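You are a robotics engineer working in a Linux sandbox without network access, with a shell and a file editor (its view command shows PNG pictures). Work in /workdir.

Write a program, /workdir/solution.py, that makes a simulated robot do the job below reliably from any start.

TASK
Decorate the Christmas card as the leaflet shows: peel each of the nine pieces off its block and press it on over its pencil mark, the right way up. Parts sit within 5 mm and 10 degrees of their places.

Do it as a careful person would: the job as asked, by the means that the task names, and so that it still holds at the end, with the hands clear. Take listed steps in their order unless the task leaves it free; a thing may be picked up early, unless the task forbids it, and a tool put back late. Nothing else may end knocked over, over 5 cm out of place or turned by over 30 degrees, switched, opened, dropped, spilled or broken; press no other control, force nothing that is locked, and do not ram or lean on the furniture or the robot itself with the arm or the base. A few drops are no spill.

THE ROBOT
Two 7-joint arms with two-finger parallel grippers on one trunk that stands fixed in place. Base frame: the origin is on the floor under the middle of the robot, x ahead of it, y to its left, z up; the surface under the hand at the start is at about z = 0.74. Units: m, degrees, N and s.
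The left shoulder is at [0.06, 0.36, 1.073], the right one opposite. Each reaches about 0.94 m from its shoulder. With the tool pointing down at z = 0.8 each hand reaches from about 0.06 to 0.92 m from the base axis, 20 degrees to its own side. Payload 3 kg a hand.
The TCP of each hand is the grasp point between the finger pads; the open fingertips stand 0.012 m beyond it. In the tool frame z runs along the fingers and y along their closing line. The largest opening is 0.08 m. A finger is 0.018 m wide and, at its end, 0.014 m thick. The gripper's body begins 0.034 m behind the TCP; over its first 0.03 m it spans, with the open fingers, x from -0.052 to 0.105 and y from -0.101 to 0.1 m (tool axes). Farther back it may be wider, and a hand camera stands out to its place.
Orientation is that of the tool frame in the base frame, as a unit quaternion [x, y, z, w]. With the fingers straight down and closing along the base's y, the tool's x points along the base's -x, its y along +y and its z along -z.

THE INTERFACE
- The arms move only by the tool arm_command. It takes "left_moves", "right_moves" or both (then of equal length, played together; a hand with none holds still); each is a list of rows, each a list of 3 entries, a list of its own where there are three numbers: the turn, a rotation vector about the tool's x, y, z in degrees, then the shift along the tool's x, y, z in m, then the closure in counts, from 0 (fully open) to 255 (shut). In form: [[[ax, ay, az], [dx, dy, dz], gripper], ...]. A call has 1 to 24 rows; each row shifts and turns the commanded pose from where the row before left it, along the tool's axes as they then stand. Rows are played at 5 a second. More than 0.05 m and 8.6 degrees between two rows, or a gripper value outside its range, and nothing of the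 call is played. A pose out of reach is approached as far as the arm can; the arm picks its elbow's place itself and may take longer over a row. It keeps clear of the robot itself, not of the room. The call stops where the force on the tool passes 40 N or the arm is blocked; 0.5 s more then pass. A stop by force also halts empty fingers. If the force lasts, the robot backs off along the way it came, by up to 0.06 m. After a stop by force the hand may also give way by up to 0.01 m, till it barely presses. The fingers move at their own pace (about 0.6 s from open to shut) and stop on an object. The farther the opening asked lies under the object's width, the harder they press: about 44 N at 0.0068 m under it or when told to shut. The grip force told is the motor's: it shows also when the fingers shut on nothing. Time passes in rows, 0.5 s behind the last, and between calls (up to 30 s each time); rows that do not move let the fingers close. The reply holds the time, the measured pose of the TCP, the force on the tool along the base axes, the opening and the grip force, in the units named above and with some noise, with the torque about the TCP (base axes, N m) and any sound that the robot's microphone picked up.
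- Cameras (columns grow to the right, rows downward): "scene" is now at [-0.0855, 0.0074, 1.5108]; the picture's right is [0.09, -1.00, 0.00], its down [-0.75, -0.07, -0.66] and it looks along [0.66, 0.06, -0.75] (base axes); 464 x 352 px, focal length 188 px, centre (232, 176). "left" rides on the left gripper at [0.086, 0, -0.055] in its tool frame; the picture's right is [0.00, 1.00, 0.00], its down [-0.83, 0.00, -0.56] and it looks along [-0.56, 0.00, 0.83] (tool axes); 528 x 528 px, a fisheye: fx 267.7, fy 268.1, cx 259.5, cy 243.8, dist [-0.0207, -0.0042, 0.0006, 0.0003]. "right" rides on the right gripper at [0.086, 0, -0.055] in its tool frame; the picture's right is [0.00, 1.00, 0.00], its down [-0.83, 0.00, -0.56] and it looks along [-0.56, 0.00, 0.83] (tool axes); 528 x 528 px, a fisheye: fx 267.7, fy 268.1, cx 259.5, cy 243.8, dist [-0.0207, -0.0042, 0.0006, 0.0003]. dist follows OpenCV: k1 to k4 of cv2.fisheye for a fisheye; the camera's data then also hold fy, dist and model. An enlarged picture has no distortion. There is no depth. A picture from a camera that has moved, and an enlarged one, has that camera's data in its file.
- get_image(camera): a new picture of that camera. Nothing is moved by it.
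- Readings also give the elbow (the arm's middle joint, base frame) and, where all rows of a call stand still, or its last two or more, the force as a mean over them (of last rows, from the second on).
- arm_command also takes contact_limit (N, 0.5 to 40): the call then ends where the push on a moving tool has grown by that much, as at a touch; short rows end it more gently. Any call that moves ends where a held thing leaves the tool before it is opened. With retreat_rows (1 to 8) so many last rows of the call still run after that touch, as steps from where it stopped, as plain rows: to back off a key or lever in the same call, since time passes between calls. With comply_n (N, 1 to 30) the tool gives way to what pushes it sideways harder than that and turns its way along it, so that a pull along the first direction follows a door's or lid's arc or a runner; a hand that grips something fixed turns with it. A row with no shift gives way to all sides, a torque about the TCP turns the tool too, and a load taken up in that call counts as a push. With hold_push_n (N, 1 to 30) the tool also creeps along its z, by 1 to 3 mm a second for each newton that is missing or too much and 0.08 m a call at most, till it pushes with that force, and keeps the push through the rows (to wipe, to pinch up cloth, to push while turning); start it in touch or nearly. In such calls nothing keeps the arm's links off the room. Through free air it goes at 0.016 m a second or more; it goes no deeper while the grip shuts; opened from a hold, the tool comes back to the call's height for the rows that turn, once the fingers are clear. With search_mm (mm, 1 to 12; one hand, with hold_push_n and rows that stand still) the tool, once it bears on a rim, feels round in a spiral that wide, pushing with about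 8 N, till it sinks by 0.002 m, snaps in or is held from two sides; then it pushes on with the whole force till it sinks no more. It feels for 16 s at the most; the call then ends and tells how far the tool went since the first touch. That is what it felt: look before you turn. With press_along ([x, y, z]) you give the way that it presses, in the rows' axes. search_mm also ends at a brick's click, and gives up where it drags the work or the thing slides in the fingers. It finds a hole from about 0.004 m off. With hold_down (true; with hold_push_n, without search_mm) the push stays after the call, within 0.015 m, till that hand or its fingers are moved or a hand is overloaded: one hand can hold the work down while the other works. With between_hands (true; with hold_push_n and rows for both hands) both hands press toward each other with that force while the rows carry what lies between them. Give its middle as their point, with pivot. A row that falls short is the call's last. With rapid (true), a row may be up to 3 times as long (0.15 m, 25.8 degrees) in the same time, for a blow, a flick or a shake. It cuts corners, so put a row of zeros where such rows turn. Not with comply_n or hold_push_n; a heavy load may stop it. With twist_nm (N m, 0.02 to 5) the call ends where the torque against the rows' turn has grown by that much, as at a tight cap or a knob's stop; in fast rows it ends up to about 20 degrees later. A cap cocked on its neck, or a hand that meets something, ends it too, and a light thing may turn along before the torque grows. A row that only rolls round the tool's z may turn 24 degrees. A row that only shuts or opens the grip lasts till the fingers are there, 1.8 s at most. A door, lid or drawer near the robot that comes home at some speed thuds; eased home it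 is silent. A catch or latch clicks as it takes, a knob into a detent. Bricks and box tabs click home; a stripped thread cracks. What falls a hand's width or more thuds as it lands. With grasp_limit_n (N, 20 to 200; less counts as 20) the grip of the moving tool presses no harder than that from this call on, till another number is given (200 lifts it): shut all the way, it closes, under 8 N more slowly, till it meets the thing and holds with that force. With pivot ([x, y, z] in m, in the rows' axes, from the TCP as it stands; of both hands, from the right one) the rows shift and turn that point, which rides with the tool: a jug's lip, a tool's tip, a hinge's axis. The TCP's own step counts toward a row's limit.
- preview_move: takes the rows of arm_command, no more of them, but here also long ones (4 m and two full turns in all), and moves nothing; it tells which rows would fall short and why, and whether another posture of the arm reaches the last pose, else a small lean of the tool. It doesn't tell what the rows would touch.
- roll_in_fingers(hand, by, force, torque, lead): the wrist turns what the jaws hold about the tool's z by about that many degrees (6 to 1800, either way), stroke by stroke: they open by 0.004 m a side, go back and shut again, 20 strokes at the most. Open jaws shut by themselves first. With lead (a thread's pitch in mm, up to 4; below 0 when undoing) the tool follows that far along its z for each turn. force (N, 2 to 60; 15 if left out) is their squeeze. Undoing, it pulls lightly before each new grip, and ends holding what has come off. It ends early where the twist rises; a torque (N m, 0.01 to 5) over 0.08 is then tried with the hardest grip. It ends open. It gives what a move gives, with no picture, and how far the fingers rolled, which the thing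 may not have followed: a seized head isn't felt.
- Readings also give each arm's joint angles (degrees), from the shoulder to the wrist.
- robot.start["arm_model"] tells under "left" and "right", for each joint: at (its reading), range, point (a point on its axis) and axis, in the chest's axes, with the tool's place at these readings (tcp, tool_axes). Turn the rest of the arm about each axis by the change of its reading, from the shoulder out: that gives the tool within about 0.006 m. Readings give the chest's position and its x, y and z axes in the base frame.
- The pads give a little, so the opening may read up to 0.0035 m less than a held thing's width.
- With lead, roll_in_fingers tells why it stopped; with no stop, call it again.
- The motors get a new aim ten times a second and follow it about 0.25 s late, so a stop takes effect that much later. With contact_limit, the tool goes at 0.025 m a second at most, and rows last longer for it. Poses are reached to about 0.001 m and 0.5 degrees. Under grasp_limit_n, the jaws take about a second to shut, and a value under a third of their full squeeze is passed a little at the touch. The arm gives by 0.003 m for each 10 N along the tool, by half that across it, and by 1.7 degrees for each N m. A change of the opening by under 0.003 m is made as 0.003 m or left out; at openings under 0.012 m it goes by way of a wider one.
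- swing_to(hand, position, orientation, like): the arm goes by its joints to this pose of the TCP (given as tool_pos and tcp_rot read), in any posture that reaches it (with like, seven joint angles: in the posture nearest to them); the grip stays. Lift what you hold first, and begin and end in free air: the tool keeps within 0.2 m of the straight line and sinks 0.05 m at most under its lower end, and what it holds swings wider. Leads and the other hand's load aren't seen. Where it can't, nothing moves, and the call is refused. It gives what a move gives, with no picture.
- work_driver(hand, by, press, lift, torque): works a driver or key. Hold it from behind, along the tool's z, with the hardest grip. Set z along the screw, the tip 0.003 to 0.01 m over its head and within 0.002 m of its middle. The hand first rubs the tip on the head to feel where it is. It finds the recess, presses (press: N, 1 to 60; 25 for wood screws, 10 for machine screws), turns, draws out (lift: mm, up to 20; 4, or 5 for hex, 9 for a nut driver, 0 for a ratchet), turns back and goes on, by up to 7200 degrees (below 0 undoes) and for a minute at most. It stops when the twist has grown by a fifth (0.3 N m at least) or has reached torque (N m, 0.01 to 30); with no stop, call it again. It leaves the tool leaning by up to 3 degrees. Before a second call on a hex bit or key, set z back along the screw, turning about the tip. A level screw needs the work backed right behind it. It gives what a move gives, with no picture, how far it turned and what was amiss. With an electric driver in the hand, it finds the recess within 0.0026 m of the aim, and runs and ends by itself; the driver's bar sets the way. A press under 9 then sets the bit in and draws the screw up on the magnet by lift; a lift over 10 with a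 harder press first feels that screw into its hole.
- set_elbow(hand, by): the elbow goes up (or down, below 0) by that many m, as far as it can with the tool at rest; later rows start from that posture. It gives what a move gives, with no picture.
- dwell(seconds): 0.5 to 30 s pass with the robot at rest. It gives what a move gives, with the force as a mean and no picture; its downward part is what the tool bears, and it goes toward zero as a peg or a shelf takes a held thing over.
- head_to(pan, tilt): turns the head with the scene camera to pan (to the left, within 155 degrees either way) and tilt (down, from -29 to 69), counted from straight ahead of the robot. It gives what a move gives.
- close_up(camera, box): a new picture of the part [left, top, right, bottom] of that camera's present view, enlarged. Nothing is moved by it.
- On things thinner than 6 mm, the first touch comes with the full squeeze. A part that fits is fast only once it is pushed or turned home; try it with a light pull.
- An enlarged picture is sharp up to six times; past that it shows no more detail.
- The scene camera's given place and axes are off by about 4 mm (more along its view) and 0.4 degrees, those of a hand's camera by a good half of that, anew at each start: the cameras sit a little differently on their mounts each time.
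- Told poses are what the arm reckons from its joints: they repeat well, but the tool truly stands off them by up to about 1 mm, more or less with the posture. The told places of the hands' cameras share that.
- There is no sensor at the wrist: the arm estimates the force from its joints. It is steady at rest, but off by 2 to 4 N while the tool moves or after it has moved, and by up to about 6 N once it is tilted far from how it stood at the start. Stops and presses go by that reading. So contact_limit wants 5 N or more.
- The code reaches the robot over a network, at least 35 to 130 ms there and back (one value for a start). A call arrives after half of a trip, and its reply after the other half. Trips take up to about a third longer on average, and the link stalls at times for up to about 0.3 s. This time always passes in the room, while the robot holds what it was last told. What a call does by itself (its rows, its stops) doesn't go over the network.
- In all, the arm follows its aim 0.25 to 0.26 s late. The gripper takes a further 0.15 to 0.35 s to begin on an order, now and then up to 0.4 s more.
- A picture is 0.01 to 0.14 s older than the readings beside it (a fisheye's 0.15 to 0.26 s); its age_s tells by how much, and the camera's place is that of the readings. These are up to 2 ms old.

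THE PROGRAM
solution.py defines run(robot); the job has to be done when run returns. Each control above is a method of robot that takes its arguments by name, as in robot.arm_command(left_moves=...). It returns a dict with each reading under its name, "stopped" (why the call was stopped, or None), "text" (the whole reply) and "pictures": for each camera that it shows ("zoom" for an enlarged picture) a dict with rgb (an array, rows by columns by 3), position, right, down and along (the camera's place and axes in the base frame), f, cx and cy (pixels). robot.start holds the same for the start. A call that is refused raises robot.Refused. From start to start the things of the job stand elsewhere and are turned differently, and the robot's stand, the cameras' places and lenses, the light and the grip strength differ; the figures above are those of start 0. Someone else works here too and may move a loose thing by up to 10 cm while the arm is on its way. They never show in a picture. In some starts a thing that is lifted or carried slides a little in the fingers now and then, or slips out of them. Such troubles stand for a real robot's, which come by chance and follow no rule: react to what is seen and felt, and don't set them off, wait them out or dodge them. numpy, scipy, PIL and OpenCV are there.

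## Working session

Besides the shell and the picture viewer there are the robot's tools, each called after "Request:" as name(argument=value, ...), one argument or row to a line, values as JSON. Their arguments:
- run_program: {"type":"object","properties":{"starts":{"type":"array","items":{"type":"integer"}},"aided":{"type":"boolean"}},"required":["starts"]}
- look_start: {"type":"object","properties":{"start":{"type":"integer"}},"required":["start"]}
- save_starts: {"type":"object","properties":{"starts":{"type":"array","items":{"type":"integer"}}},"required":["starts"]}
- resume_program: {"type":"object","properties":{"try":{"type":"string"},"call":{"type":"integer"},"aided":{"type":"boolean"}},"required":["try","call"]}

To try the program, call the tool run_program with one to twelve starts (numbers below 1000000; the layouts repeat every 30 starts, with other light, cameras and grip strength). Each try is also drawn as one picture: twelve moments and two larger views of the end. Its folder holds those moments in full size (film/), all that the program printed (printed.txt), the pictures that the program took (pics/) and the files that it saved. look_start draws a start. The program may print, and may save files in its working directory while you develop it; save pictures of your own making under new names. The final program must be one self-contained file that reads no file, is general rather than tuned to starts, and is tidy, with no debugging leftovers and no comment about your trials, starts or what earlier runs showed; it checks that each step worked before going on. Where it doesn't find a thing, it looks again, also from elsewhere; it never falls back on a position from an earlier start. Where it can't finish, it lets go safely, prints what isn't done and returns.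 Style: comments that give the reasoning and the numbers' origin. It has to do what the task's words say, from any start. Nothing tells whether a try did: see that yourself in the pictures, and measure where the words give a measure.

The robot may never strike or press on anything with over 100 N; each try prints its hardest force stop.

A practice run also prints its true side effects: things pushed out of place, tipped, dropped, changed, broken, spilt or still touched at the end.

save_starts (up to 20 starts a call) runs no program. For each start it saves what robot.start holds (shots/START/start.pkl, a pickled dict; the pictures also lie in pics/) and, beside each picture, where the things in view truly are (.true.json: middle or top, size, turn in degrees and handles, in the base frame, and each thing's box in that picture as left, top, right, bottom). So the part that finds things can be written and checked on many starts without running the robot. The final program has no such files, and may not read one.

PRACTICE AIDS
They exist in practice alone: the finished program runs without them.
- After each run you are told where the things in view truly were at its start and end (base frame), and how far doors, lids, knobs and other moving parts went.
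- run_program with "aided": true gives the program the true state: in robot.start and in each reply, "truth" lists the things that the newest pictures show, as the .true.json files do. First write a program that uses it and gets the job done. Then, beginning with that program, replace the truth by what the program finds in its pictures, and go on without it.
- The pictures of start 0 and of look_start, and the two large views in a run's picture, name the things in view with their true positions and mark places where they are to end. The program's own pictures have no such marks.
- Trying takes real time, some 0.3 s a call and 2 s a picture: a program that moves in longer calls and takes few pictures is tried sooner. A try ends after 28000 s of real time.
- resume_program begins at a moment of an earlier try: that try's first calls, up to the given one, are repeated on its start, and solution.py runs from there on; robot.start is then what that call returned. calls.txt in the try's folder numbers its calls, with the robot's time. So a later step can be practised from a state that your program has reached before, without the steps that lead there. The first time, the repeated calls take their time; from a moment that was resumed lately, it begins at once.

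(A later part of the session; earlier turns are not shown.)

View /workdir/start0/pics/000_scene.png

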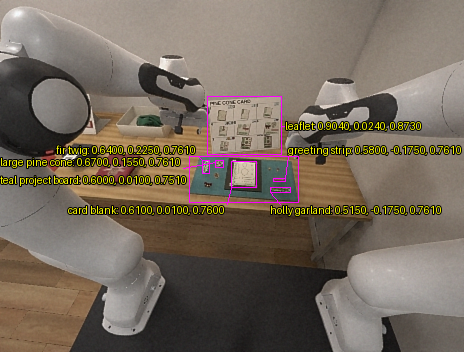

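View /workdir/start0/pics/000_left.png

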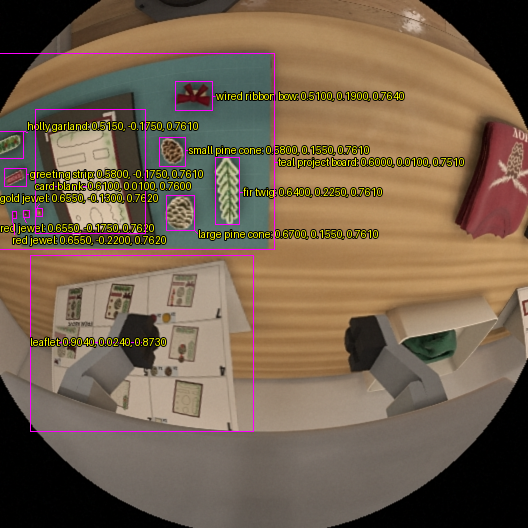

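```bash
cd /workdir; ls v runs/006_start0; cat runs/010_start0/printed.txt | cut -c1-260 | head -150
```

```text
runs/006_start0:
bow.pkl
bow.png
bow_f.pkl
bow_f.png
calls.txt
card.pkl
card.png
card_f.pkl
card_f.png
closed.pkl
closed.png
closed_z.pkl
closed_z.png
film
film.png
fing.pkl
fing.png
fing_z.pkl
fing_z.png
fing_z2.pkl
fing_z2.png
gar.pkl
gar.png
gar_f.pkl
gar_f.png
half_z.pkl
half_z.png
jew.pkl
jew.png
jew_f.pkl
jew_f.png
lc.pkl
lc.png
lc_f.pkl
lc_f.png
pics
printed.txt
sc.pkl
sc.png
sc_f.pkl
sc_f.png
solution.py
strip.pkl
strip.png
strip_f.pkl
strip_f.png
twig.pkl
twig.png
twig_f.pkl
twig_f.png

v:
a.png
fing.png
ortho.png
panels.png
sides.png
== fir twig [0.64, 0.225, 0.761] -90.0
board      t=11.0 [0.6351, 0.2249, 0.7626] F [-0.5, 0.2, 1.8] T [-0.04, 0.0, 0.08] w 0.04 0.2 j7 15.0 stopped in row 6 (left hand): the force on the too []
at         t=12.0 [0.6348, 0.2248, 0.7723] F [0.4, 0.2, -0.7] T [0.01, 0.08, 0.1] w 0.04 0.1 j7 15.0  []
grip       t=14.2 [0.6347, 0.225, 0.7722] F [0.2, 0.7, -0.9] T [-0.04, 0.02, 0.07] w 0.0268 16.2 j7 15.0  []
up         t=15.8 [0.6352, 0.225, 0.7903] F [-0.5, -1.1, 1.3] T [0.07, -0.06, 0.15] w 0.0268 16.4 j7 14.9  []
    [0.64, 0.225, 0.78] -90.0 0 [0.778, 0.781]
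hover      t=19.0 [0.6353, 0.0498, 0.7815] F [-1.0, -1.9, 1.2] T [0.27, -0.13, 0.24] w 0.0268 16.5 j7 30.6  []
    [0.64, 0.05, 0.77] -90.0 0 [0.768, 0.772]
touch      t=21.3 [0.6351, 0.0497, 0.7739] F [-0.3, -1.1, 1.3] T [0.09, -0.03, 0.07] w 0.0268 16.7 j7 30.6 stopped in row 7 (left hand): the force on the too []
push       t=23.3 [0.6352, 0.0497, 0.7738] F [-4.4, 1.3, 11.1] T [0.11, 0.09, 0.07] w 0.0268 16.7 j7 30.6  []
open       t=26.0 [0.6351, 0.0497, 0.7749] F [-0.4, -1.3, 0.2] T [0.06, -0.04, 0.02] w 0.0307 0.0 j7 30.6  []
    RESULT fir twig [0. 0. 3.] -90.0 0 [0.761, 0.764] [0.61 0.01 0.76]
== holly garland [0.515, -0.175, 0.761] -90.0
board      t=38.1 [0.5158, -0.1755, 0.7623] F [-0.8, 0.9, 3.0] T [-0.22, -0.06, 0.01] w 0.0377 0.0 j7 -54.8 stopped in row 6 (right hand): the force on the to []
at         t=39.1 [0.5156, -0.1753, 0.7718] F [-1.4, 1.6, 0.6] T [-0.15, -0.09, -0.09] w 0.0377 0.1 j7 -55.3  []
grip       t=41.3 [0.5154, -0.1752, 0.7718] F [-1.3, 1.6, 0.8] T [-0.12, -0.1, -0.05] w 0.0229 17.1 j7 -55.3  []
up         t=43.0 [0.5158, -0.1757, 0.7895] F [-0.2, 1.7, 0.3] T [-0.02, 0.0, -0.15] w 0.0229 17.5 j7 -56.5  []
    [0.515, -0.175, 0.779] -90.0 0 [0.777, 0.78]
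hover      t=46.4 [0.5428, 0.0098, 0.7808] F [-0.8, 1.2, 1.2] T [-0.23, -0.05, 0.05] w 0.0229 17.1 j7 -41.2  []
    [0.543, 0.01, 0.77] -90.0 0 [0.768, 0.772]
touch      t=48.6 [0.543, 0.0099, 0.7736] F [-1.8, 0.9, 1.4] T [-0.15, -0.2, 0.03] w 0.0229 17.3 j7 -41.1 stopped in row 7 (right hand): the force on the to []
push       t=50.6 [0.5431, 0.01, 0.7734] F [-5.4, -1.8, 11.8] T [-0.21, -0.12, 0.04] w 0.0229 17.0 j7 -41.0  []
open       t=53.3 [0.5432, 0.0099, 0.7742] F [-1.7, 0.3, 1.5] T [-0.04, -0.22, 0.02] w 0.0268 0.1 j7 -41.1  []
    RESULT holly garland [1. 0. 3.] -90.0 0 [0.761, 0.764] [0.61 0.01 0.76]
== large pine cone [0.67, 0.155, 0.761] -110.0
board      t=66.8 [0.6702, 0.1555, 0.7626] F [-1.6, -0.8, 0.0] T [0.09, -0.25, 0.1] w 0.0676 0.0 j7 -80.3 stopped in row 7 (left hand): the force on the too []
at         t=67.8 [0.6697, 0.1559, 0.7723] F [-1.0, -1.2, -0.3] T [0.25, -0.15, 0.07] w 0.0676 0.1 j7 -80.4  []
grip       t=70.0 [0.6697, 0.156, 0.7724] F [-1.1, -1.2, -0.3] T [0.25, -0.13, 0.05] w 0.0523 17.2 j7 -80.4  []
up         t=71.6 [0.6699, 0.1557, 0.7901] F [-1.7, -1.5, 0.6] T [0.16, -0.13, 0.07] w 0.0523 17.1 j7 -80.7  []
    [0.67, 0.155, 0.778] -110.0 0 [0.777, 0.78]
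hover      t=74.8 [0.6183, 0.0062, 0.7814] F [-2.5, -0.3, 0.1] T [0.04, -0.23, 0.06] w 0.0523 17.1 j7 -49.1  []
    [0.618, 0.006, 0.77] -90.0 0 [0.768, 0.772]
touch      t=77.3 [0.6178, 0.0064, 0.7743] F [-1.7, -1.0, 1.4] T [0.1, -0.23, 0.15] w 0.0523 17.3 j7 -48.9 stopped in row 8 (left hand): the force on the too []
push       t=79.3 [0.618, 0.0064, 0.7742] F [-5.7, 1.9, 11.3] T [0.09, -0.17, 0.14] w 0.0525 17.4 j7 -49.0  []
open       t=81.5 [0.618, 0.0064, 0.7742] F [-1.7, -1.0, 1.0] T [0.08, -0.23, 0.14] w 0.0564 0.1 j7 -48.9  []
    RESULT large pine cone [0. 0. 3.] -90.0 0 [0.761, 0.764] [0.61 0.01 0.76]
== small pine cone [0.58, 0.155, 0.761] -65.0
board      t=91.3 [0.5799, 0.1552, 0.7625] F [-1.1, -0.5, 1.0] T [0.09, -0.03, 0.05] w 0.0413 0.1 j7 39.2 stopped in row 7 (left hand): the force on the too []
at         t=92.4 [0.5792, 0.1558, 0.7724] F [0.2, -1.0, -0.3] T [0.06, -0.03, 0.0] w 0.0413 0.1 j7 39.4  []
grip       t=94.6 [0.5791, 0.1559, 0.7723] F [-0.8, -2.6, -0.7] T [0.2, -0.1, -0.01] w 0.0257 17.1 j7 39.4  []
up         t=96.2 [0.5799, 0.1554, 0.791] F [0.5, -0.7, 1.0] T [-0.02, 0.08, 0.01] w 0.0257 17.1 j7 39.9  []
    [0.58, 0.156, 0.779] -65.0 0 [0.778, 0.781]
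hover      t=99.4 [0.6711, 0.0093, 0.7814] F [-0.9, -0.3, 0.8] T [-0.04, 0.07, 0.14] w 0.0257 17.0 j7 28.3  []
    [0.671, 0.009, 0.77] -90.0 0 [0.768, 0.772]
touch      t=102.1 [0.6712, 0.0093, 0.7742] F [0.1, 0.7, 0.0] T [-0.14, -0.04, 0.14] w 0.0257 17.0 j7 28.3 stopped in row 9 (left hand): the force on the too []
push       t=104.1 [0.672, 0.009, 0.7738] F [-0.9, 0.5, 8.0] T [-0.09, -0.07, 0.13] w 0.0257 16.9 j7 28.3  []
open       t=106.8 [0.6707, 0.0099, 0.7749] F [0.6, -0.9, -0.3] T [0.06, -0.04, 0.14] w 0.0299 0.0 j7 28.3  []
    RESULT small pine cone [1. 1. 3.] -90.0 0 [0.761, 0.764] [0.609 0.011 0.76 ]
== greeting strip [0.58, -0.174, 0.761] -84.0
board      t=118.4 [0.5797, -0.1748, 0.7623] F [-0.4, 2.1, 0.0] T [-0.1, -0.16, -0.13] w 0.0759 0.0 j7 16.1 stopped in row 5 (right hand): the force on the to []
at         t=120.2 [0.5795, -0.1749, 0.7718] F [-0.5, 2.4, -0.9] T [-0.21, 0.04, -0.25] w 0.0759 0.1 j7 15.9  []
grip       t=122.4 [0.5796, -0.1744, 0.7719] F [-0.6, 1.8, -0.6] T [-0.13, 0.09, -0.24] w 0.0611 16.4 j7 16.0  []
up         t=124.0 [0.5796, -0.1746, 0.7901] F [-1.0, 1.0, -0.2] T [-0.08, -0.06, -0.13] w 0.0611 16.5 j7 15.8  []
    [0.58, -0.174, 0.779] -84.0 0 [0.778, 0.781]
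hover      t=127.2 [0.5707, -0.0136, 0.7808] F [-1.0, -0.2, 0.6] T [-0.08, -0.01, -0.25] w 0.0611 16.0 j7 36.1  []
    [0.571, -0.013, 0.77] -90.0 0 [0.769, 0.772]
touch      t=129.9 [0.5716, -0.0128, 0.7731] F [-1.0, 0.8, 0.3] T [-0.03, 0.09, -0.09] w 0.0611 16.1 j7 36.2 stopped in row 9 (right hand): the force on the to []
push       t=131.9 [0.5717, -0.0127, 0.773] F [-5.0, -2.0, 11.1] T [-0.08, 0.15, -0.08] w 0.0611 16.3 j7 36.2  []
open       t=134.4 [0.5715, -0.013, 0.7731] F [-1.0, 1.1, 0.4] T [-0.13, 0.12, -0.11] w 0.065 0.1 j7 36.2  []
    RESULT greeting strip [-0.  0.  3.] -90.0 0 [0.761, 0.764] [0.609 0.011 0.76 ]
== wired ribbon bow [0.509, 0.191, 0.764] -100.0
board      t=145.2 [0.5097, 0.1921, 0.7625] F [-0.5, -1.8, 1.2] T [0.08, -0.04, 0.07] w 0.0538 0.1 j7 9.3 stopped in row 6 (left hand): the force on the too []
at         t=146.2 [0.5093, 0.1923, 0.7768] F [-0.6, 0.2, 0.0] T [-0.13, -0.1, 0.15] w 0.0538 0.1 j7 9.4  []
grip       t=148.5 [0.5094, 0.1921, 0.7771] F [-0.3, 0.1, 1.8] T [-0.12, -0.08, 0.16] w 0.039 17.3 j7 9.5  []
up         t=150.1 [0.5088, 0.192, 0.7944] F [-1.2, 0.5, -1.0] T [-0.23, -0.09, 0.21] w 0.039 17.4 j7 9.6  []
    [0.509, 0.192, 0.782] -100.0 1 [0.776, 0.787]
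hover      t=153.3 [0.5715, 0.0478, 0.7854] F [-0.8, -1.5, 0.8] T [0.1, -0.15, 0.08] w 0.039 17.2 j7 30.1  []
    [0.572, 0.048, 0.773] -90.0 1 [0.767, 0.778]
touch      t=155.4 [0.5714, 0.0479, 0.7789] F [-2.5, -0.5, 1.4] T [-0.07, -0.26, 0.13] w 0.039 16.7 j7 30.1 stopped in row 7 (left hand): the force on the too []
push       t=157.4 [0.5717, 0.0477, 0.7786] F [-5.8, 1.9, 11.5] T [0.0, -0.25, 0.16] w 0.039 16.6 j7 30.3  []
open       t=159.7 [0.5715, 0.0477, 0.7793] F [-0.7, 0.0, 0.2] T [-0.11, -0.05, 0.11] w 0.0432 0.0 j7 30.1  []
    RESULT wired ribbon bow [-0.  1.  6.] -90.0 0 [0.761, 0.771] [0.61  0.011 0.76 ]
== red jewel [0.655, -0.219, 0.762] -90.0
board      t=171.8 [0.6552, -0.2184, 0.7621] F [-0.7, 1.1, 0.3] T [0.02, -0.04, -0.11] w 0.026 0.1 j7 -69.4 stopped in row 6 (right hand): the force on the to []
at         t=172.8 [0.6553, -0.2185, 0.7714] F [-0.7, 1.1, 0.3] T [-0.02, -0.03, -0.12] w 0.026 0.0 j7 -69.6  []
grip       t=175.2 [0.6552, -0.2185, 0.7716] F [-0.7, 0.8, 0.3] T [0.02, -0.03, -0.11] w 0.0107 16.7 j7 -69.5  []
up         t=176.8 [0.655, -0.2187, 0.7899] F [-0.1, 1.6, -1.0] T [-0.18, 0.07, -0.15] w 0.0107 17.5 j7 -69.8  []
    [0.655, -0.219, 0.78] -90.0 0 [0.777, 0.783]
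hover      t=180.2 [0.6712, -0.0305, 0.7814] F [-0.9, 1.2, 0.7] T [-0.11, -0.06, -0.06] w 0.0107 18.0 j7 -55.1  []
    [0.671, -0.031, 0.772] -90.0 0 [0.769, 0.775]
touch      t=182.9 [0.6718, -0.0299, 0.7734] F [-0.3, 1.3, 2.3] T [-0.25, 0.16, -0.07] w 0.0107 17.5 j7 -55.0 stopped in row 9 (right hand): the force on the to []
push       t=185.0 [0.672, -0.0299, 0.7734] F [-4.1, -1.0, 11.4] T [-0.26, 0.22, -0.1] w 0.0107 17.1 j7 -55.0  []
open       t=187.6 [0.6713, -0.0304, 0.7732] F [-0.5, 1.4, 1.6] T [-0.17, 0.11, -0.13] w 0.0146 0.1 j7 -54.9  []
    RESULT red jewel [-1.  0.  4.] -90.0 0 [0.761, 0.767] [0.61  0.011 0.76 ]
== gold jewel [0.655, -0.129, 0.762] -90.0
board      t=194.8 [0.655, -0.1282, 0.7621] F [-1.0, 1.5, 2.4] T [-0.2, -0.11, 0.03] w 0.0257 0.4 j7 -60.9 stopped in row 6 (right hand): the force on the to []
at         t=195.8 [0.655, -0.1286, 0.7716] F [-1.6, 2.0, 0.1] T [-0.14, -0.13, -0.27] w 0.0255 0.1 j7 -61.0  []
grip       t=198.1 [0.6552, -0.1285, 0.7716] F [-1.7, 1.8, 0.1] T [-0.11, -0.17, -0.25] w 0.0107 18.8 j7 -61.0  []
up         t=199.7 [0.6552, -0.1292, 0.7901] F [-1.2, 1.6, 0.5] T [-0.1, -0.12, -0.15] w 0.0107 19.0 j7 -61.4  []
    [0.655, -0.13, 0.78] -90.0 0 [0.777, 0.783]
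hover      t=202.3 [0.6396, -0.0336, 0.7811] F [-1.2, 1.8, 1.1] T [0.0, 0.08, -0.13] w 0.0107 19.6 j7 -52.9  []
    [0.639, -0.034, 0.771] -90.0 0 [0.768, 0.774]
touch      t=204.9 [0.64, -0.0334, 0.7733] F [-1.4, -0.3, 2.1] T [0.07, -0.07, -0.01] w 0.0107 19.2 j7 -52.8 stopped in row 9 (right hand): the force on the to []
push       t=207.0 [0.64, -0.0332, 0.7731] F [-2.2, -1.3, 10.7] T [0.03, -0.05, -0.04] w 0.0107 19.1 j7 -52.7  []
open       t=209.4 [0.6388, -0.0335, 0.7733] F [-0.9, -0.1, 0.8] T [0.06, -0.1, -0.08] w 0.0146 0.0 j7 -52.7  []
    RESULT gold jewel [-1.  0.  4.] -90.0 0 [0.761, 0.767] [0.61  0.011 0.76 ]
== red jewel [0.655, -0.174, 0.762] -90.0
board      t=218.7 [0.655, -0.1734, 0.7624] F [-1.6, 0.9, 0.2] T [-0.03, -0.25, -0.01] w 0.0255 0.2 j7 -64.3 stopped in row 7 (right hand): the force on the to []
at         t=219.7 [0.6548, -0.1736, 0.7716] F [-0.1, 1.1, -0.7] T [0.08, 0.13, -0.22] w 0.0255 0.0 j7 -64.4  []
grip       t=221.9 [0.6549, -0.1736, 0.7717] F [-0.2, 1.0, -0.6] T [0.08, 0.14, -0.2] w 0.0107 17.2 j7 -64.4  []
up         t=223.5 [0.6544, -0.1735, 0.7899] F [-0.8, 0.1, -0.3] T [0.03, 0.02, -0.17] w 0.0107 16.8 j7 -64.7  []
    [0.654, -0.174, 0.78] -90.0 0 [0.777, 0.783]
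hover      t=226.8 [0.6042, -0.0318, 0.7811] F [-0.7, 1.3, 1.1] T [-0.14, -0.05, 0.02] w 0.0107 17.0 j7 -50.0  []
    [0.604, -0.032, 0.771] -90.0 0 [0.768, 0.774]
touch      t=229.5 [0.6047, -0.0317, 0.7734] F [-0.8, 2.1, 1.0] T [-0.3, -0.02, -0.21] w 0.0107 17.2 j7 -49.9 stopped in row 9 (right hand): the force on the to []
push       t=231.5 [0.6048, -0.0317, 0.7733] F [-4.6, -0.4, 11.5] T [-0.37, 0.04, -0.2] w 0.0107 16.5 j7 -49.9  []
open       t=234.2 [0.6048, -0.0317, 0.7733] F [-0.7, 2.1, 1.1] T [-0.28, -0.02, -0.21] w 0.0146 0.0 j7 -49.9  []
    RESULT red jewel [-0.  0.  4.] -90.0 0 [0.761, 0.767] [0.609 0.011 0.76 ]
```

View /workdir/v/panels.png

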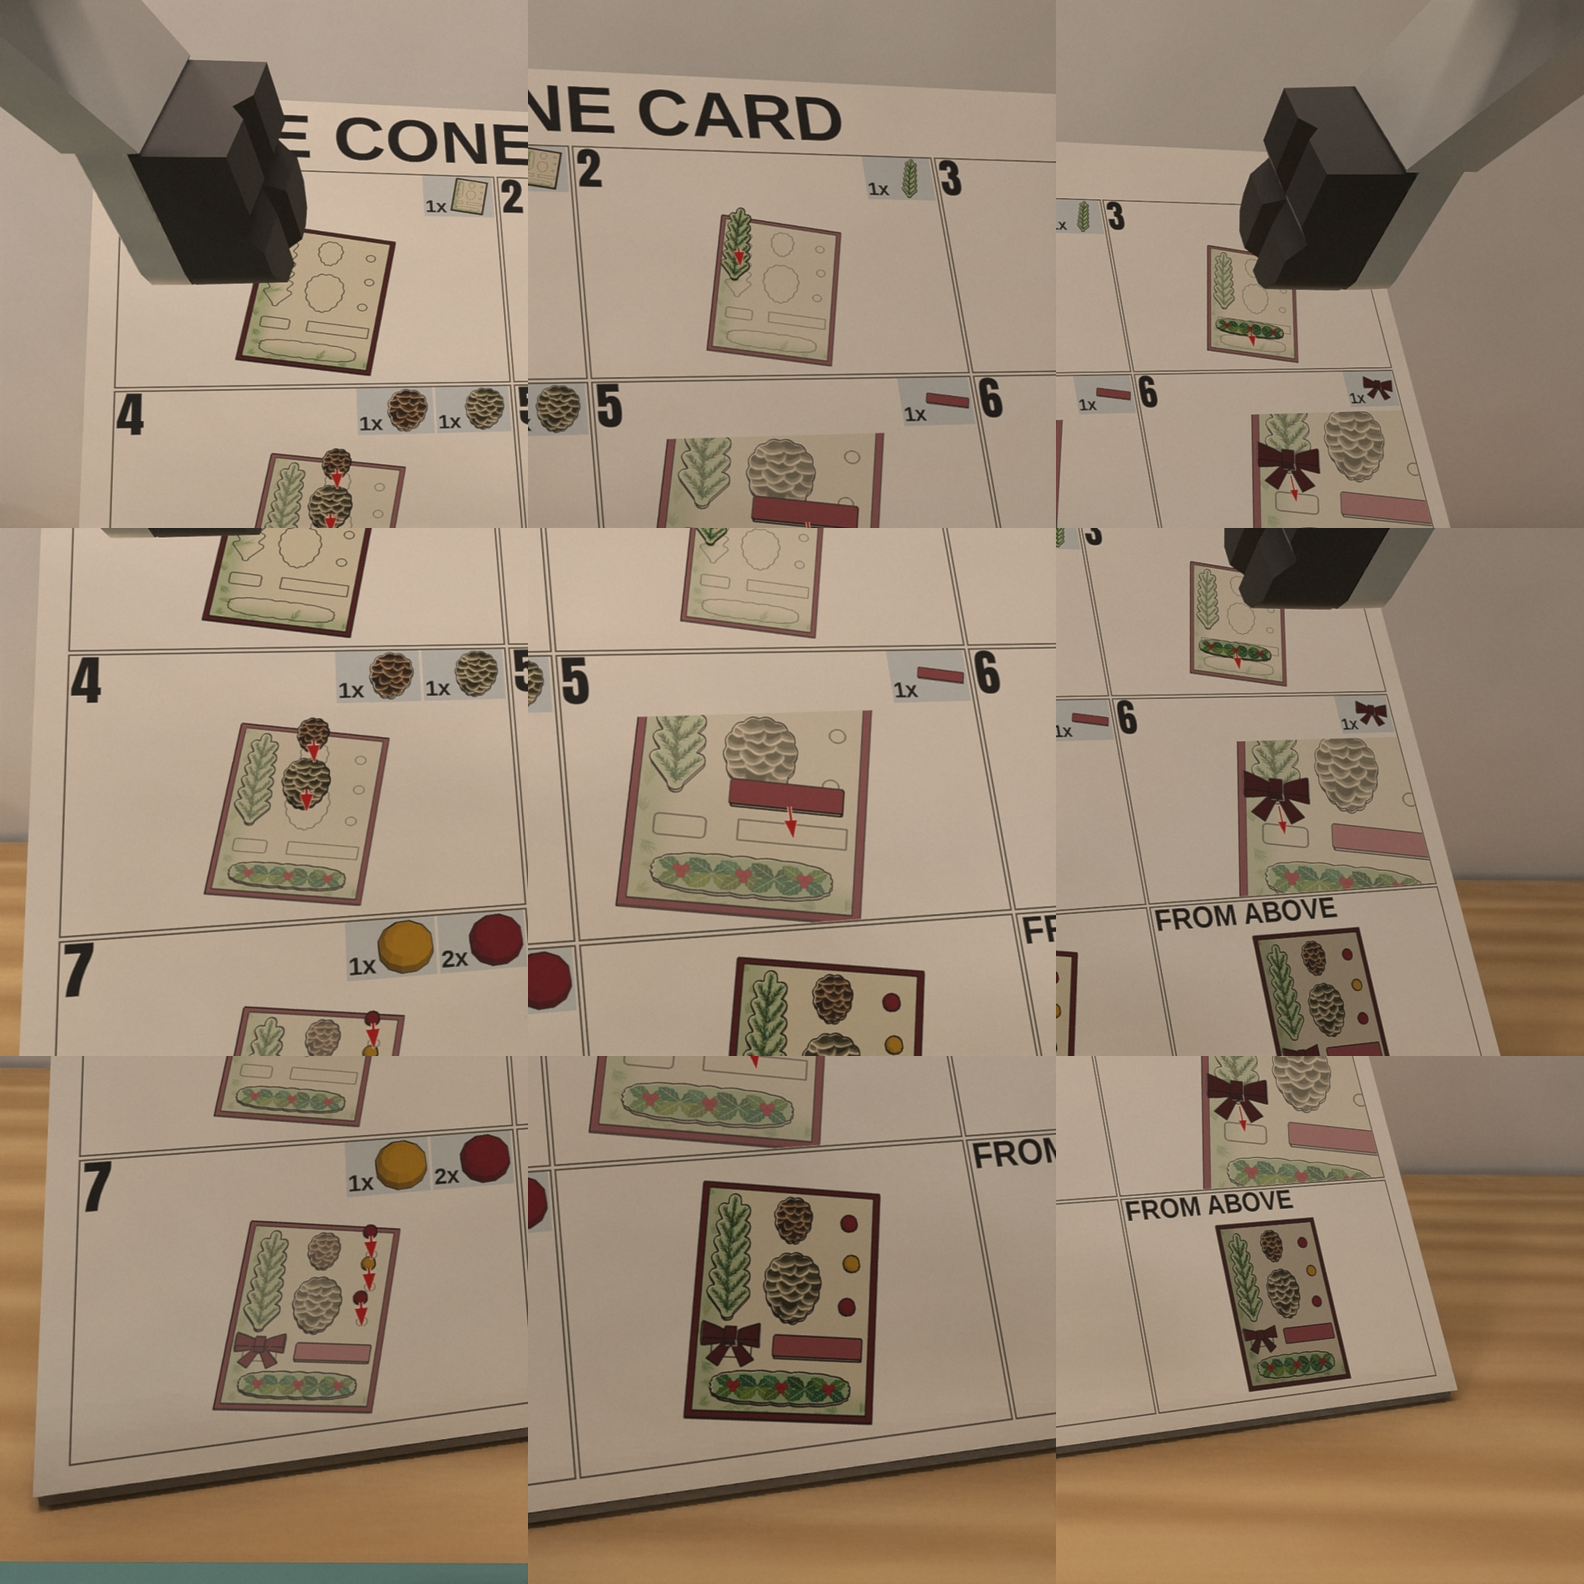

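View /workdir/v/ortho.png

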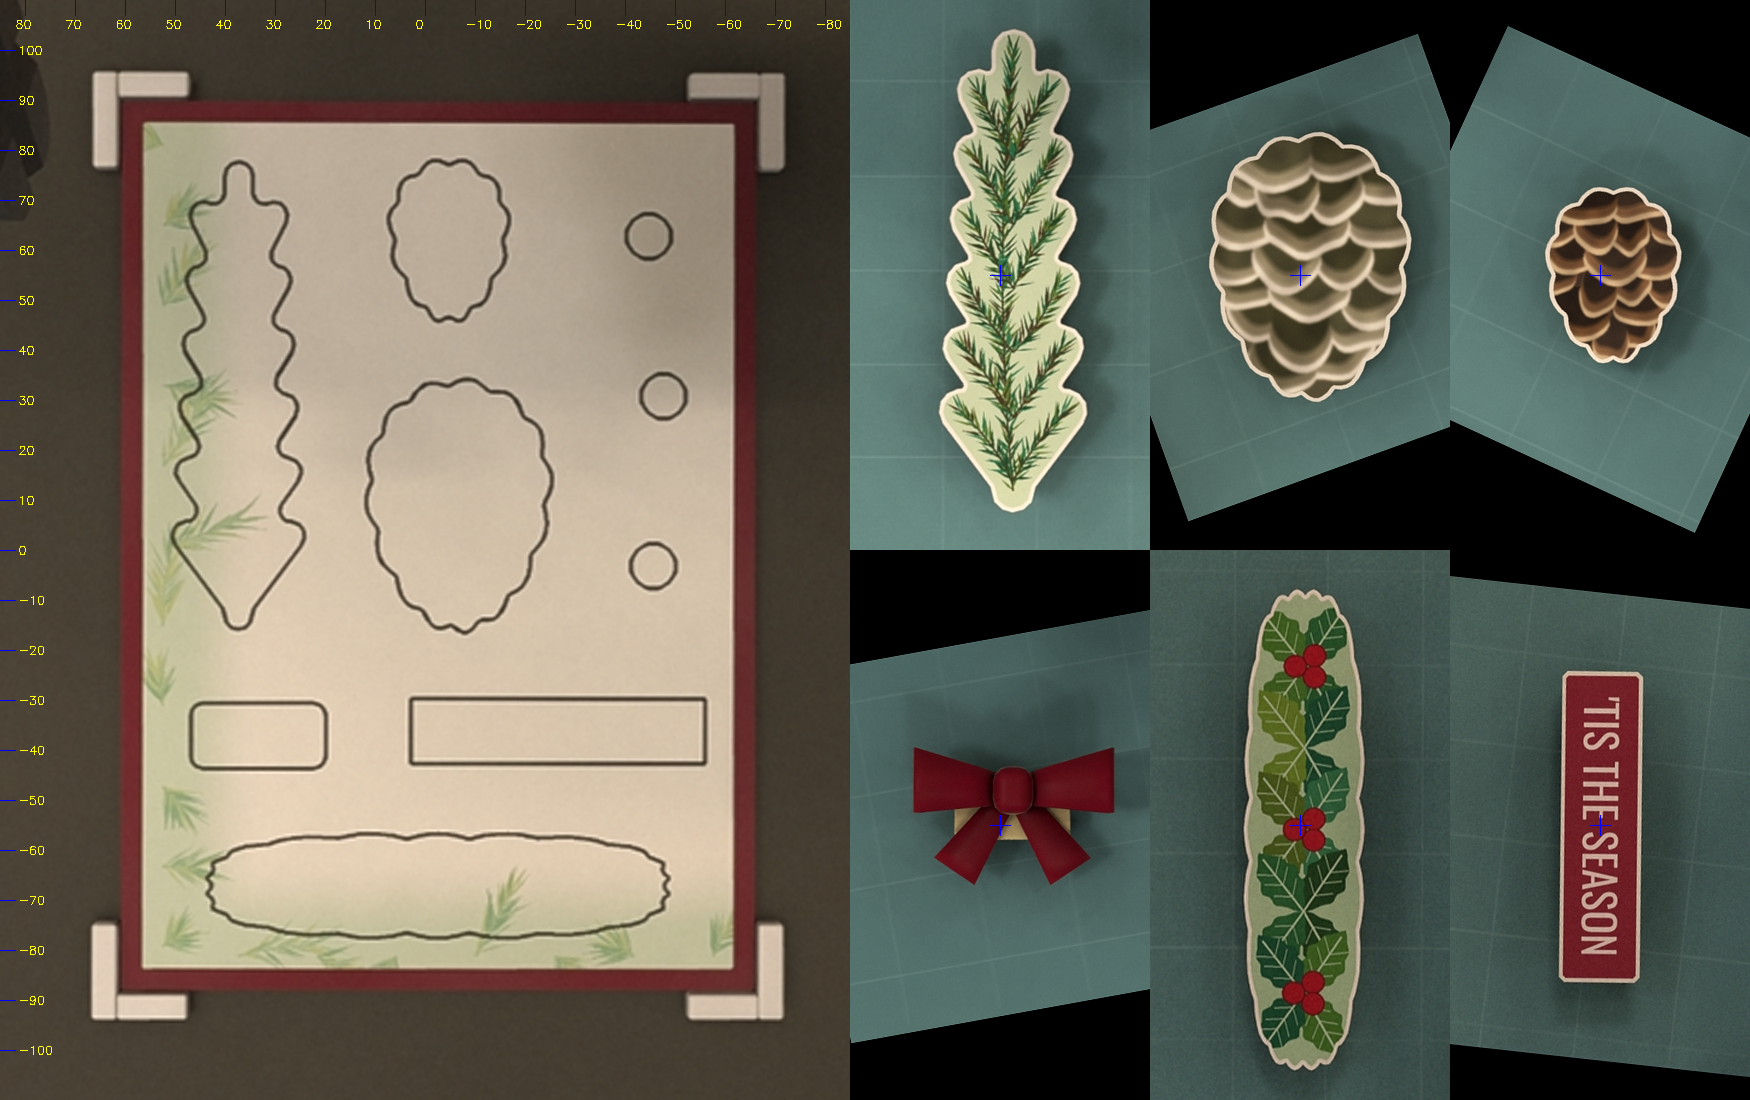

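```bash
cd /workdir; python3 -c "
import cv2,numpy as np
ims=[]
for k in range(9):
    ims.append(np.hstack([cv2.resize(cv2.imread(f'runs/010_start0/{k}_{t}.png'),(352,352),interpolation=cv2.INTER_AREA) for t in ('above','up','hover','after')]))
cv2.imwrite('v/a.png',np.vstack(ims[:4]));cv2.imwrite('v/b.png',np.vstack(ims[4:8]))
"
```

```text
(no output)
```

View /workdir/v/a.png

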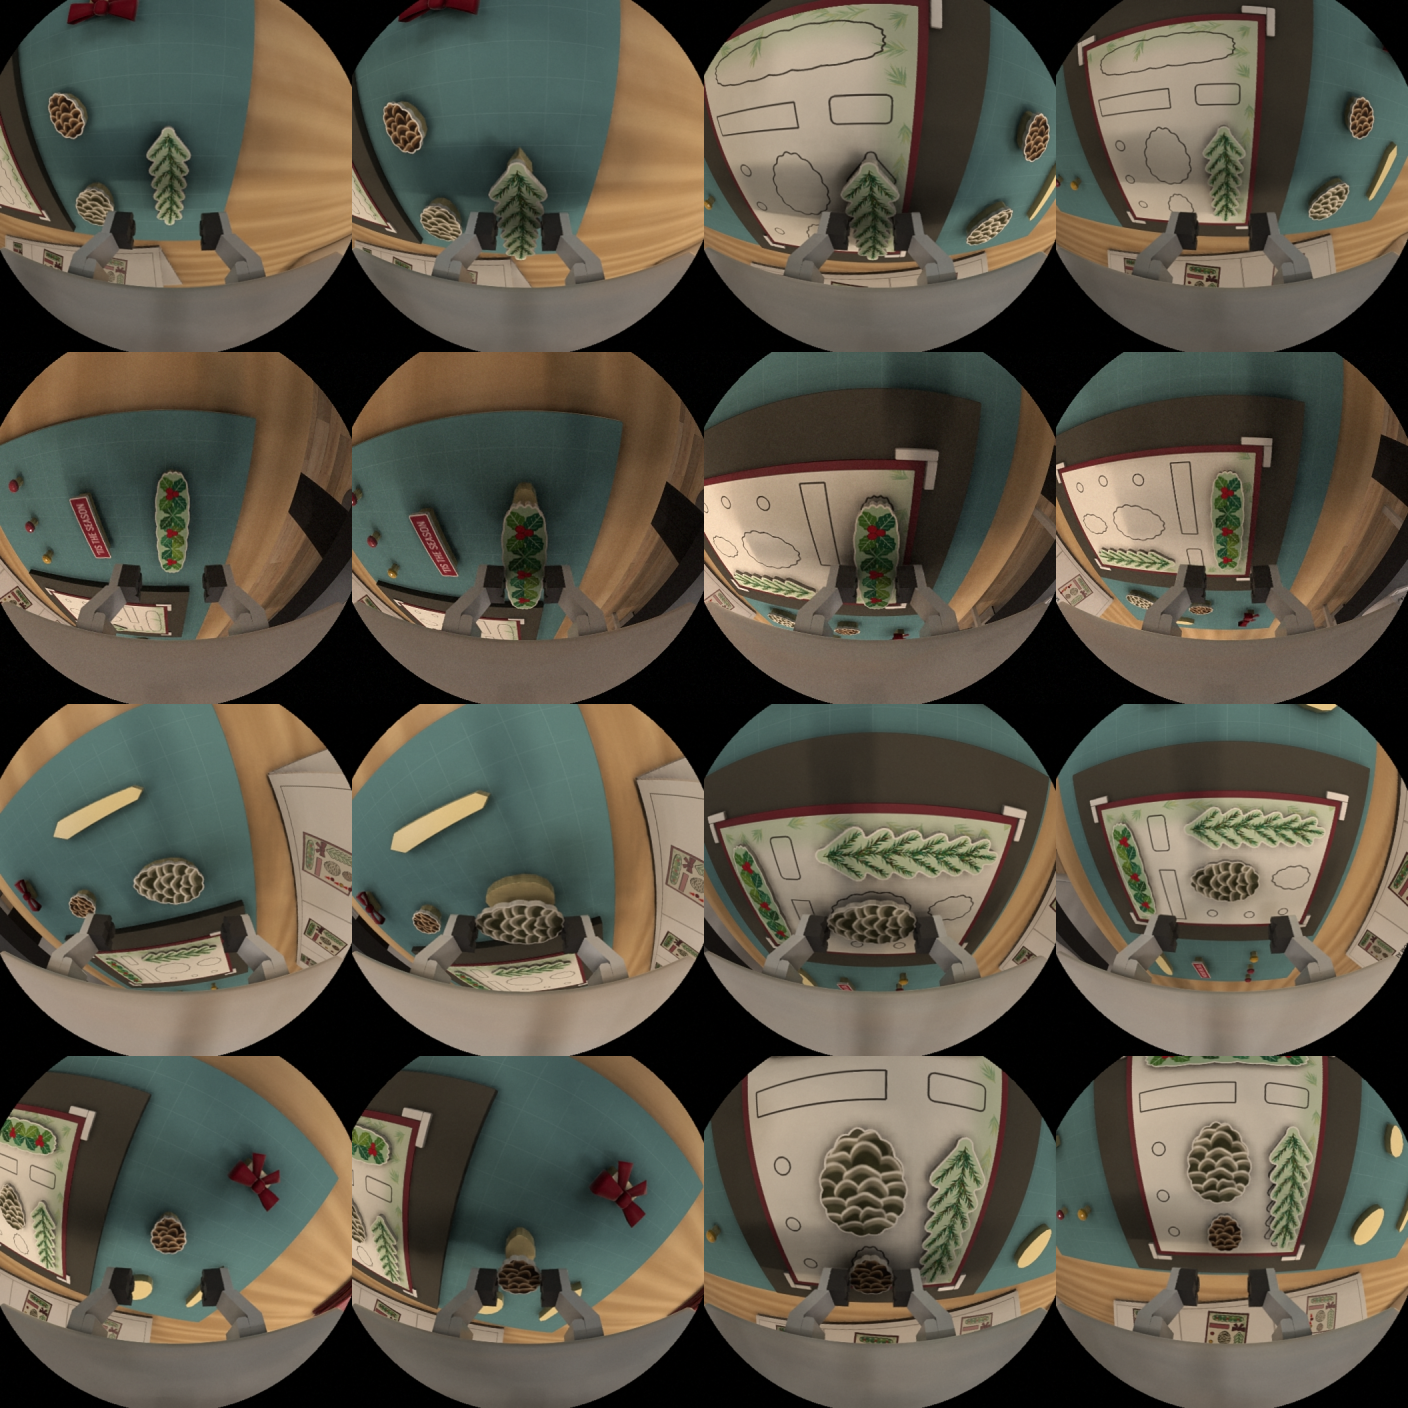

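```bash
cd /workdir; ls runs/010_start0/pics | head -12; cat runs/010_start0/pics/$(ls runs/010_start0/pics | grep -v true | grep json | sed -n 5p); echo; head -20 runs/010_start0/calls.txt | cut -c1-200; ls runs/016_start60 | head -50 | tr '\n' ' '
cat > lf.py <<'E'
import pickle,json,numpy as np,cv2
from common import *
ims=[]
for s in range(30):
    st=pickle.load(open(f'shots/{s}/start.pkl','rb'))
    tr=json.load(open(f'shots/{s}/pics/000_scene.true.json'))['things']
    L=[t for t in tr if t['name']=='leaflet']
    if s==0: print(st.keys(), st['pictures']['left'].keys())
    print(s,st['left_tool_pos'],st['right_tool_pos'],st['left_tcp_rot'],st['head pan, tilt'],[(t['centre'],t['yaw']) for t in tr if t['name'] in('card blank','leaflet')])
    if not L: continue
    b=L[0]['box']; im=st['pictures']['scene']['rgb'][max(b[1],0):b[3]+45,max(b[0]-10,0):b[2]+10]
    ims.append(cv2.resize(im,(300,300),interpolation=cv2.INTER_CUBIC))
while len(ims)%6: ims.append(ims[0]*0)
cv2.imwrite('v/a.png',np.vstack([np.hstack(ims[i:i+6]) for i in range(0,len(ims),6)])[...,::-1])
E
python3 lf.py
```

```text
000_left.json
000_left.png
000_right.json
000_right.png
000_scene.json
000_scene.png
005_left.json
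005_left.png
007_right.json
007_right.png
010_left.json
010_left.png
{"position": [0.4739, -0.3202, 0.9754], "right": [0.0009, 1.0, 0.0004], "down": [0.8271, -0.0011, 0.562], "along": [0.562, -0.0003, -0.8272], "f": 267.7, "cx": 259.5, "cy": 243.8, "fy": 268.1, "dist": [-0.0207, -0.0042, 0.0006, 0.0003], "model": "fisheye", "age_s": 0.187}
1 1.3 s arm_command
2 2.7 s arm_command
3 3.5 s arm_command
4 5.0 s arm_command
5 5.1 s get_image
6 5.3 s get_image
7 6.1 s arm_command
8 7.7 s arm_command
9 7.9 s get_image
10 9.1 s arm_command
11 11.0 s arm_command
12 12.0 s arm_command
13 14.2 s arm_command
14 15.8 s arm_command
15 15.9 s get_image
16 18.0 s arm_command
17 19.0 s arm_command
18 19.1 s get_image
19 21.3 s arm_command
20 23.3 s arm_command
0_above.pkl 0_above.png 0_after.pkl 0_after.png 0_hover.pkl 0_hover.png 0_up.pkl 0_up.png 1_above.pkl 1_above.png 1_after.pkl 1_after.png 1_hover.pkl 1_hover.png 1_up.pkl 1_up.png 2_above.pkl 2_above.png 2_after.pkl 2_after.png 2_hover.pkl 2_hover.png 2_up.pkl 2_up.png 3_above.pkl 3_above.png 3_after.pkl 3_after.png 3_hover.pkl 3_hover.png 3_up.pkl 3_up.png 4_above.pkl 4_above.png 4_after.pkl 4_after.png 4_hover.pkl 4_hover.png 4_up.pkl 4_up.png 5_above.pkl 5_above.png 5_after.pkl 5_after.png 5_hover.pkl 5_hover.png 5_up.pkl 5_up.png 6_above.pkl 6_above.png dict_keys(['stopped', 'text', 'clock', 'left_tool_pos', 'left_tcp_rot', 'left_force', 'left_ft_torque', 'left_grip_width', 'left_finger_force', 'left_joint angles', 'left_elbow', 'right_tool_pos', 'right_tcp_rot', 'right_force', 'right_ft_torque', 'right_grip_width', 'right_finger_force', 'right_joint angles', 'right_elbow', 'chest position', 'chest axes', 'head pan, tilt', 'pictures', 'arm_model']) dict_keys(['position', 'right', 'down', 'along', 'f', 'cx', 'cy', 'fy', 'dist', 'model',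 'age_s', 'rgb'])
0 [0.5882, 0.2635, 1.031] [0.489, -0.2404, 1.0128] [0.0, 1.0, 0.0, 0.0] [5.4, 48.8] [([0.61, 0.01, 0.76], -90.0), ([0.904, 0.024, 0.873], -78.0)]
1 [0.5823, 0.3409, 1.0324] [0.4929, -0.2122, 1.0149] [-0.001, 1.0, 0.0, 0.0] [2.0, 47.8] [([0.61, 0.06, 0.76], -90.0), ([0.904, 0.117, 0.873], -93.0)]
2 [0.5106, 0.1606, 0.9911] [0.548, -0.2176, 1.0323] [-0.001, 1.0, 0.0, -0.001] [-0.7, 54.9] [([0.46, 0.01, 0.76], -90.0), ([0.751, 0.037, 0.873], -87.0)]
3 [0.5912, 0.2569, 1.02] [0.519, -0.1987, 1.0875] [0.0, 1.0, 0.0, 0.0] [-1.7, 52.8] [([0.51, 0.01, 0.76], -90.0), ([0.802, 0.017, 0.873], -93.0)]
4 [0.6624, 0.2224, 1.023] [0.5782, -0.345, 1.0421] [-0.001, 1.0, 0.0, 0.0] [-1.9, 49.3] [([0.846, -0.025, 0.873], -97.0), ([0.56, -0.04, 0.76], -90.0)]
5 [0.5622, 0.2379, 1.0695] [0.5234, -0.1699, 0.9963] [0.0, 1.0, 0.0, 0.0] [2.0, 62.3] [([0.46, 0.06, 0.76], -90.0), ([0.757, 0.051, 0.873], -86.0)]
6 [0.5818, 0.1237, 1.1011] [0.4972, -0.3055, 1.0357] [-0.001, 1.0, 0.0, 0.0] [-3.9, 48.4] [([0.61, -0.09, 0.76], -90.0), ([0.894, 0.0, 0.873], -100.0)]
7 [0.6472, 0.1311, 1.0139] [0.5094, -0.371, 1.0326] [0.0, 1.0, 0.0, 0.0] [-13.3, 53.5] [([0.781, -0.04, 0.873], -94.0), ([0.51, -0.09, 0.76], -90.0)]
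8 [0.6411, 0.2756, 1.02] [0.5862, -0.3049, 1.0588] [-0.001, 1.0, -0.001, 0.0] [2.9, 52.0] [([0.806, -0.014, 0.873], -94.0), ([0.51, 0.01, 0.76], -90.0)]
9 [0.5635, 0.1111, 1.0337] [0.4541, -0.2845, 1.032] [0.0, 1.0, 0.0, 0.0] [2.2, 52.4] [([0.51, -0.04, 0.76], -90.0), ([0.798, -0.059, 0.873], -102.0)]
10 [0.5297, 0.1473, 1.0481] [0.5304, -0.2913, 1.0426] [-0.001, 1.0, 0.0, 0.0] [5.7, 55.7] [([0.46, 0.01, 0.76], -90.0), ([0.734, 0.011, 0.873], -83.0)]
11 [0.6189, 0.243, 1.0541] [0.5321, -0.2753, 1.0772] [0.0, 1.0, 0.001, 0.0] [3.7, 47.6] [([0.61, 0.01, 0.76], -90.0), ([0.901, 0.046, 0.873], -83.0)]
12 [0.6015, 0.2317, 1.0104] [0.6255, -0.2947, 1.0081] [0.0, 1.0, 0.0, 0.0] [4.9, 47.7] [([0.61, 0.06, 0.76], -90.0), ([0.897, 0.037, 0.873], -91.0)]
13 [0.544, 0.2857, 1.065] [0.5457, -0.2139, 1.0953] [0.0, 1.0, 0.0, 0.0] [8.8, 52.2] [([0.51, 0.06, 0.76], -90.0), ([0.79, 0.081, 0.873], -93.0)]
14 [0.5635, 0.1313, 1.0863] [0.4618, -0.3766, 1.0502] [0.0, 1.0, 0.0, 0.0] [-3.7, 51.9] [([0.51, -0.09, 0.76], -90.0), ([0.788, -0.089, 0.873], -98.0)]
15 [0.6158, 0.3189, 0.9975] [0.5021, -0.2426, 1.0173] [0.0, 1.0, 0.0, 0.0] [7.4, 56.7] [([0.743, 0.117, 0.873], -98.0), ([0.46, 0.06, 0.76], -90.0)]
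16 [0.6097, 0.2784, 1.0836] [0.6189, -0.2476, 1.085] [-0.001, 1.0, 0.0, 0.0] [5.1, 46.0] [([0.61, 0.06, 0.76], -90.0), ([0.877, 0.096, 0.873], -86.0)]
17 [0.5256, 0.2426, 1.0288] [0.5592, -0.299, 1.0201] [-0.001, 1.0, 0.0, 0.0] [7.1, 53.9] [([0.755, 0.062, 0.873], -85.0), ([0.46, 0.01, 0.76], -90.0)]
18 [0.6162, 0.2692, 1.0144] [0.5257, -0.1708, 1.0045] [0.0, 1.0, 0.0, 0.0] [8.5, 48.0] [([0.61, 0.06, 0.76], -90.0), ([0.889, 0.04, 0.873], -96.0)]
19 [0.6442, 0.1422, 1.0318] [0.4575, -0.313, 1.0283] [0.0, 1.0, 0.0, 0.0] [-10.8, 50.2] [([0.848, -0.065, 0.873], -83.0), ([0.56, -0.09, 0.76], -90.0)]
20 [0.581, 0.3256, 1.0485] [0.5731, -0.2112, 1.0259] [-0.001, 1.0, 0.0, 0.0] [8.2, 47.8] [([0.61, 0.06, 0.76], -90.0)]
21 [0.547, 0.1896, 1.0493] [0.4708, -0.2149, 1.059] [-0.001, 1.0, 0.0, 0.0] [-2.3, 52.3] [([0.51, 0.01, 0.76], -90.0), ([0.781, 0.024, 0.873], -97.0)]
22 [0.531, 0.21, 1.0202] [0.4745, -0.2375, 1.0262] [0.0, 1.0, 0.0, -0.001] [0.1, 54.3] [([0.739, 0.048, 0.873], -89.0), ([0.46, 0.01, 0.76], -90.0)]
23 [0.6197, 0.1535, 1.0229] [0.4448, -0.3071, 1.0115] [0.001, 1.0, 0.0, 0.0] [-4.2, 50.2] [([0.56, -0.04, 0.76], -90.0), ([0.83, -0.023, 0.873], -97.0)]
24 [0.6314, 0.2874, 1.053] [0.5389, -0.2123, 1.0045] [0.0, 1.0, 0.0, 0.0] [8.6, 55.2] [([0.749, 0.111, 0.873], -84.0), ([0.46, 0.06, 0.76], -90.0)]
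25 [0.56, 0.2331, 0.9926] [0.4949, -0.211, 1.0614] [0.0, 1.0, 0.0, 0.0] [0.1, 47.4] [([0.61, 0.01, 0.76], -90.0), ([0.89, -0.016, 0.873], -95.0)]
26 [0.5039, 0.1875, 1.0846] [0.5458, -0.2664, 1.0152] [-0.001, 1.0, -0.001, -0.001] [0.3, 50.0] [([0.56, 0.06, 0.76], -90.0), ([0.839, 0.021, 0.873], -88.0)]
27 [0.5271, 0.1874, 1.0805] [0.459, -0.304, 1.0814] [0.0, 1.0, 0.0, 0.0] [-12.4, 53.5] [([0.61, -0.04, 0.76], -90.0)]
28 [0.6254, 0.2113, 1.0569] [0.581, -0.2686, 1.0546] [0.0, 1.0, 0.0, 0.0] [1.1, 53.9] [([0.713, -0.013, 0.873], -93.0), ([0.46, 0.01, 0.76], -90.0)]
29 [0.5809, 0.2395, 1.0722] [0.6426, -0.2616, 1.028] [-0.001, 1.0, -0.001, 0.0] [-1.3, 53.0] [([0.79, 0.107, 0.873], -94.0), ([0.51, 0.06, 0.76], -90.0)]
```

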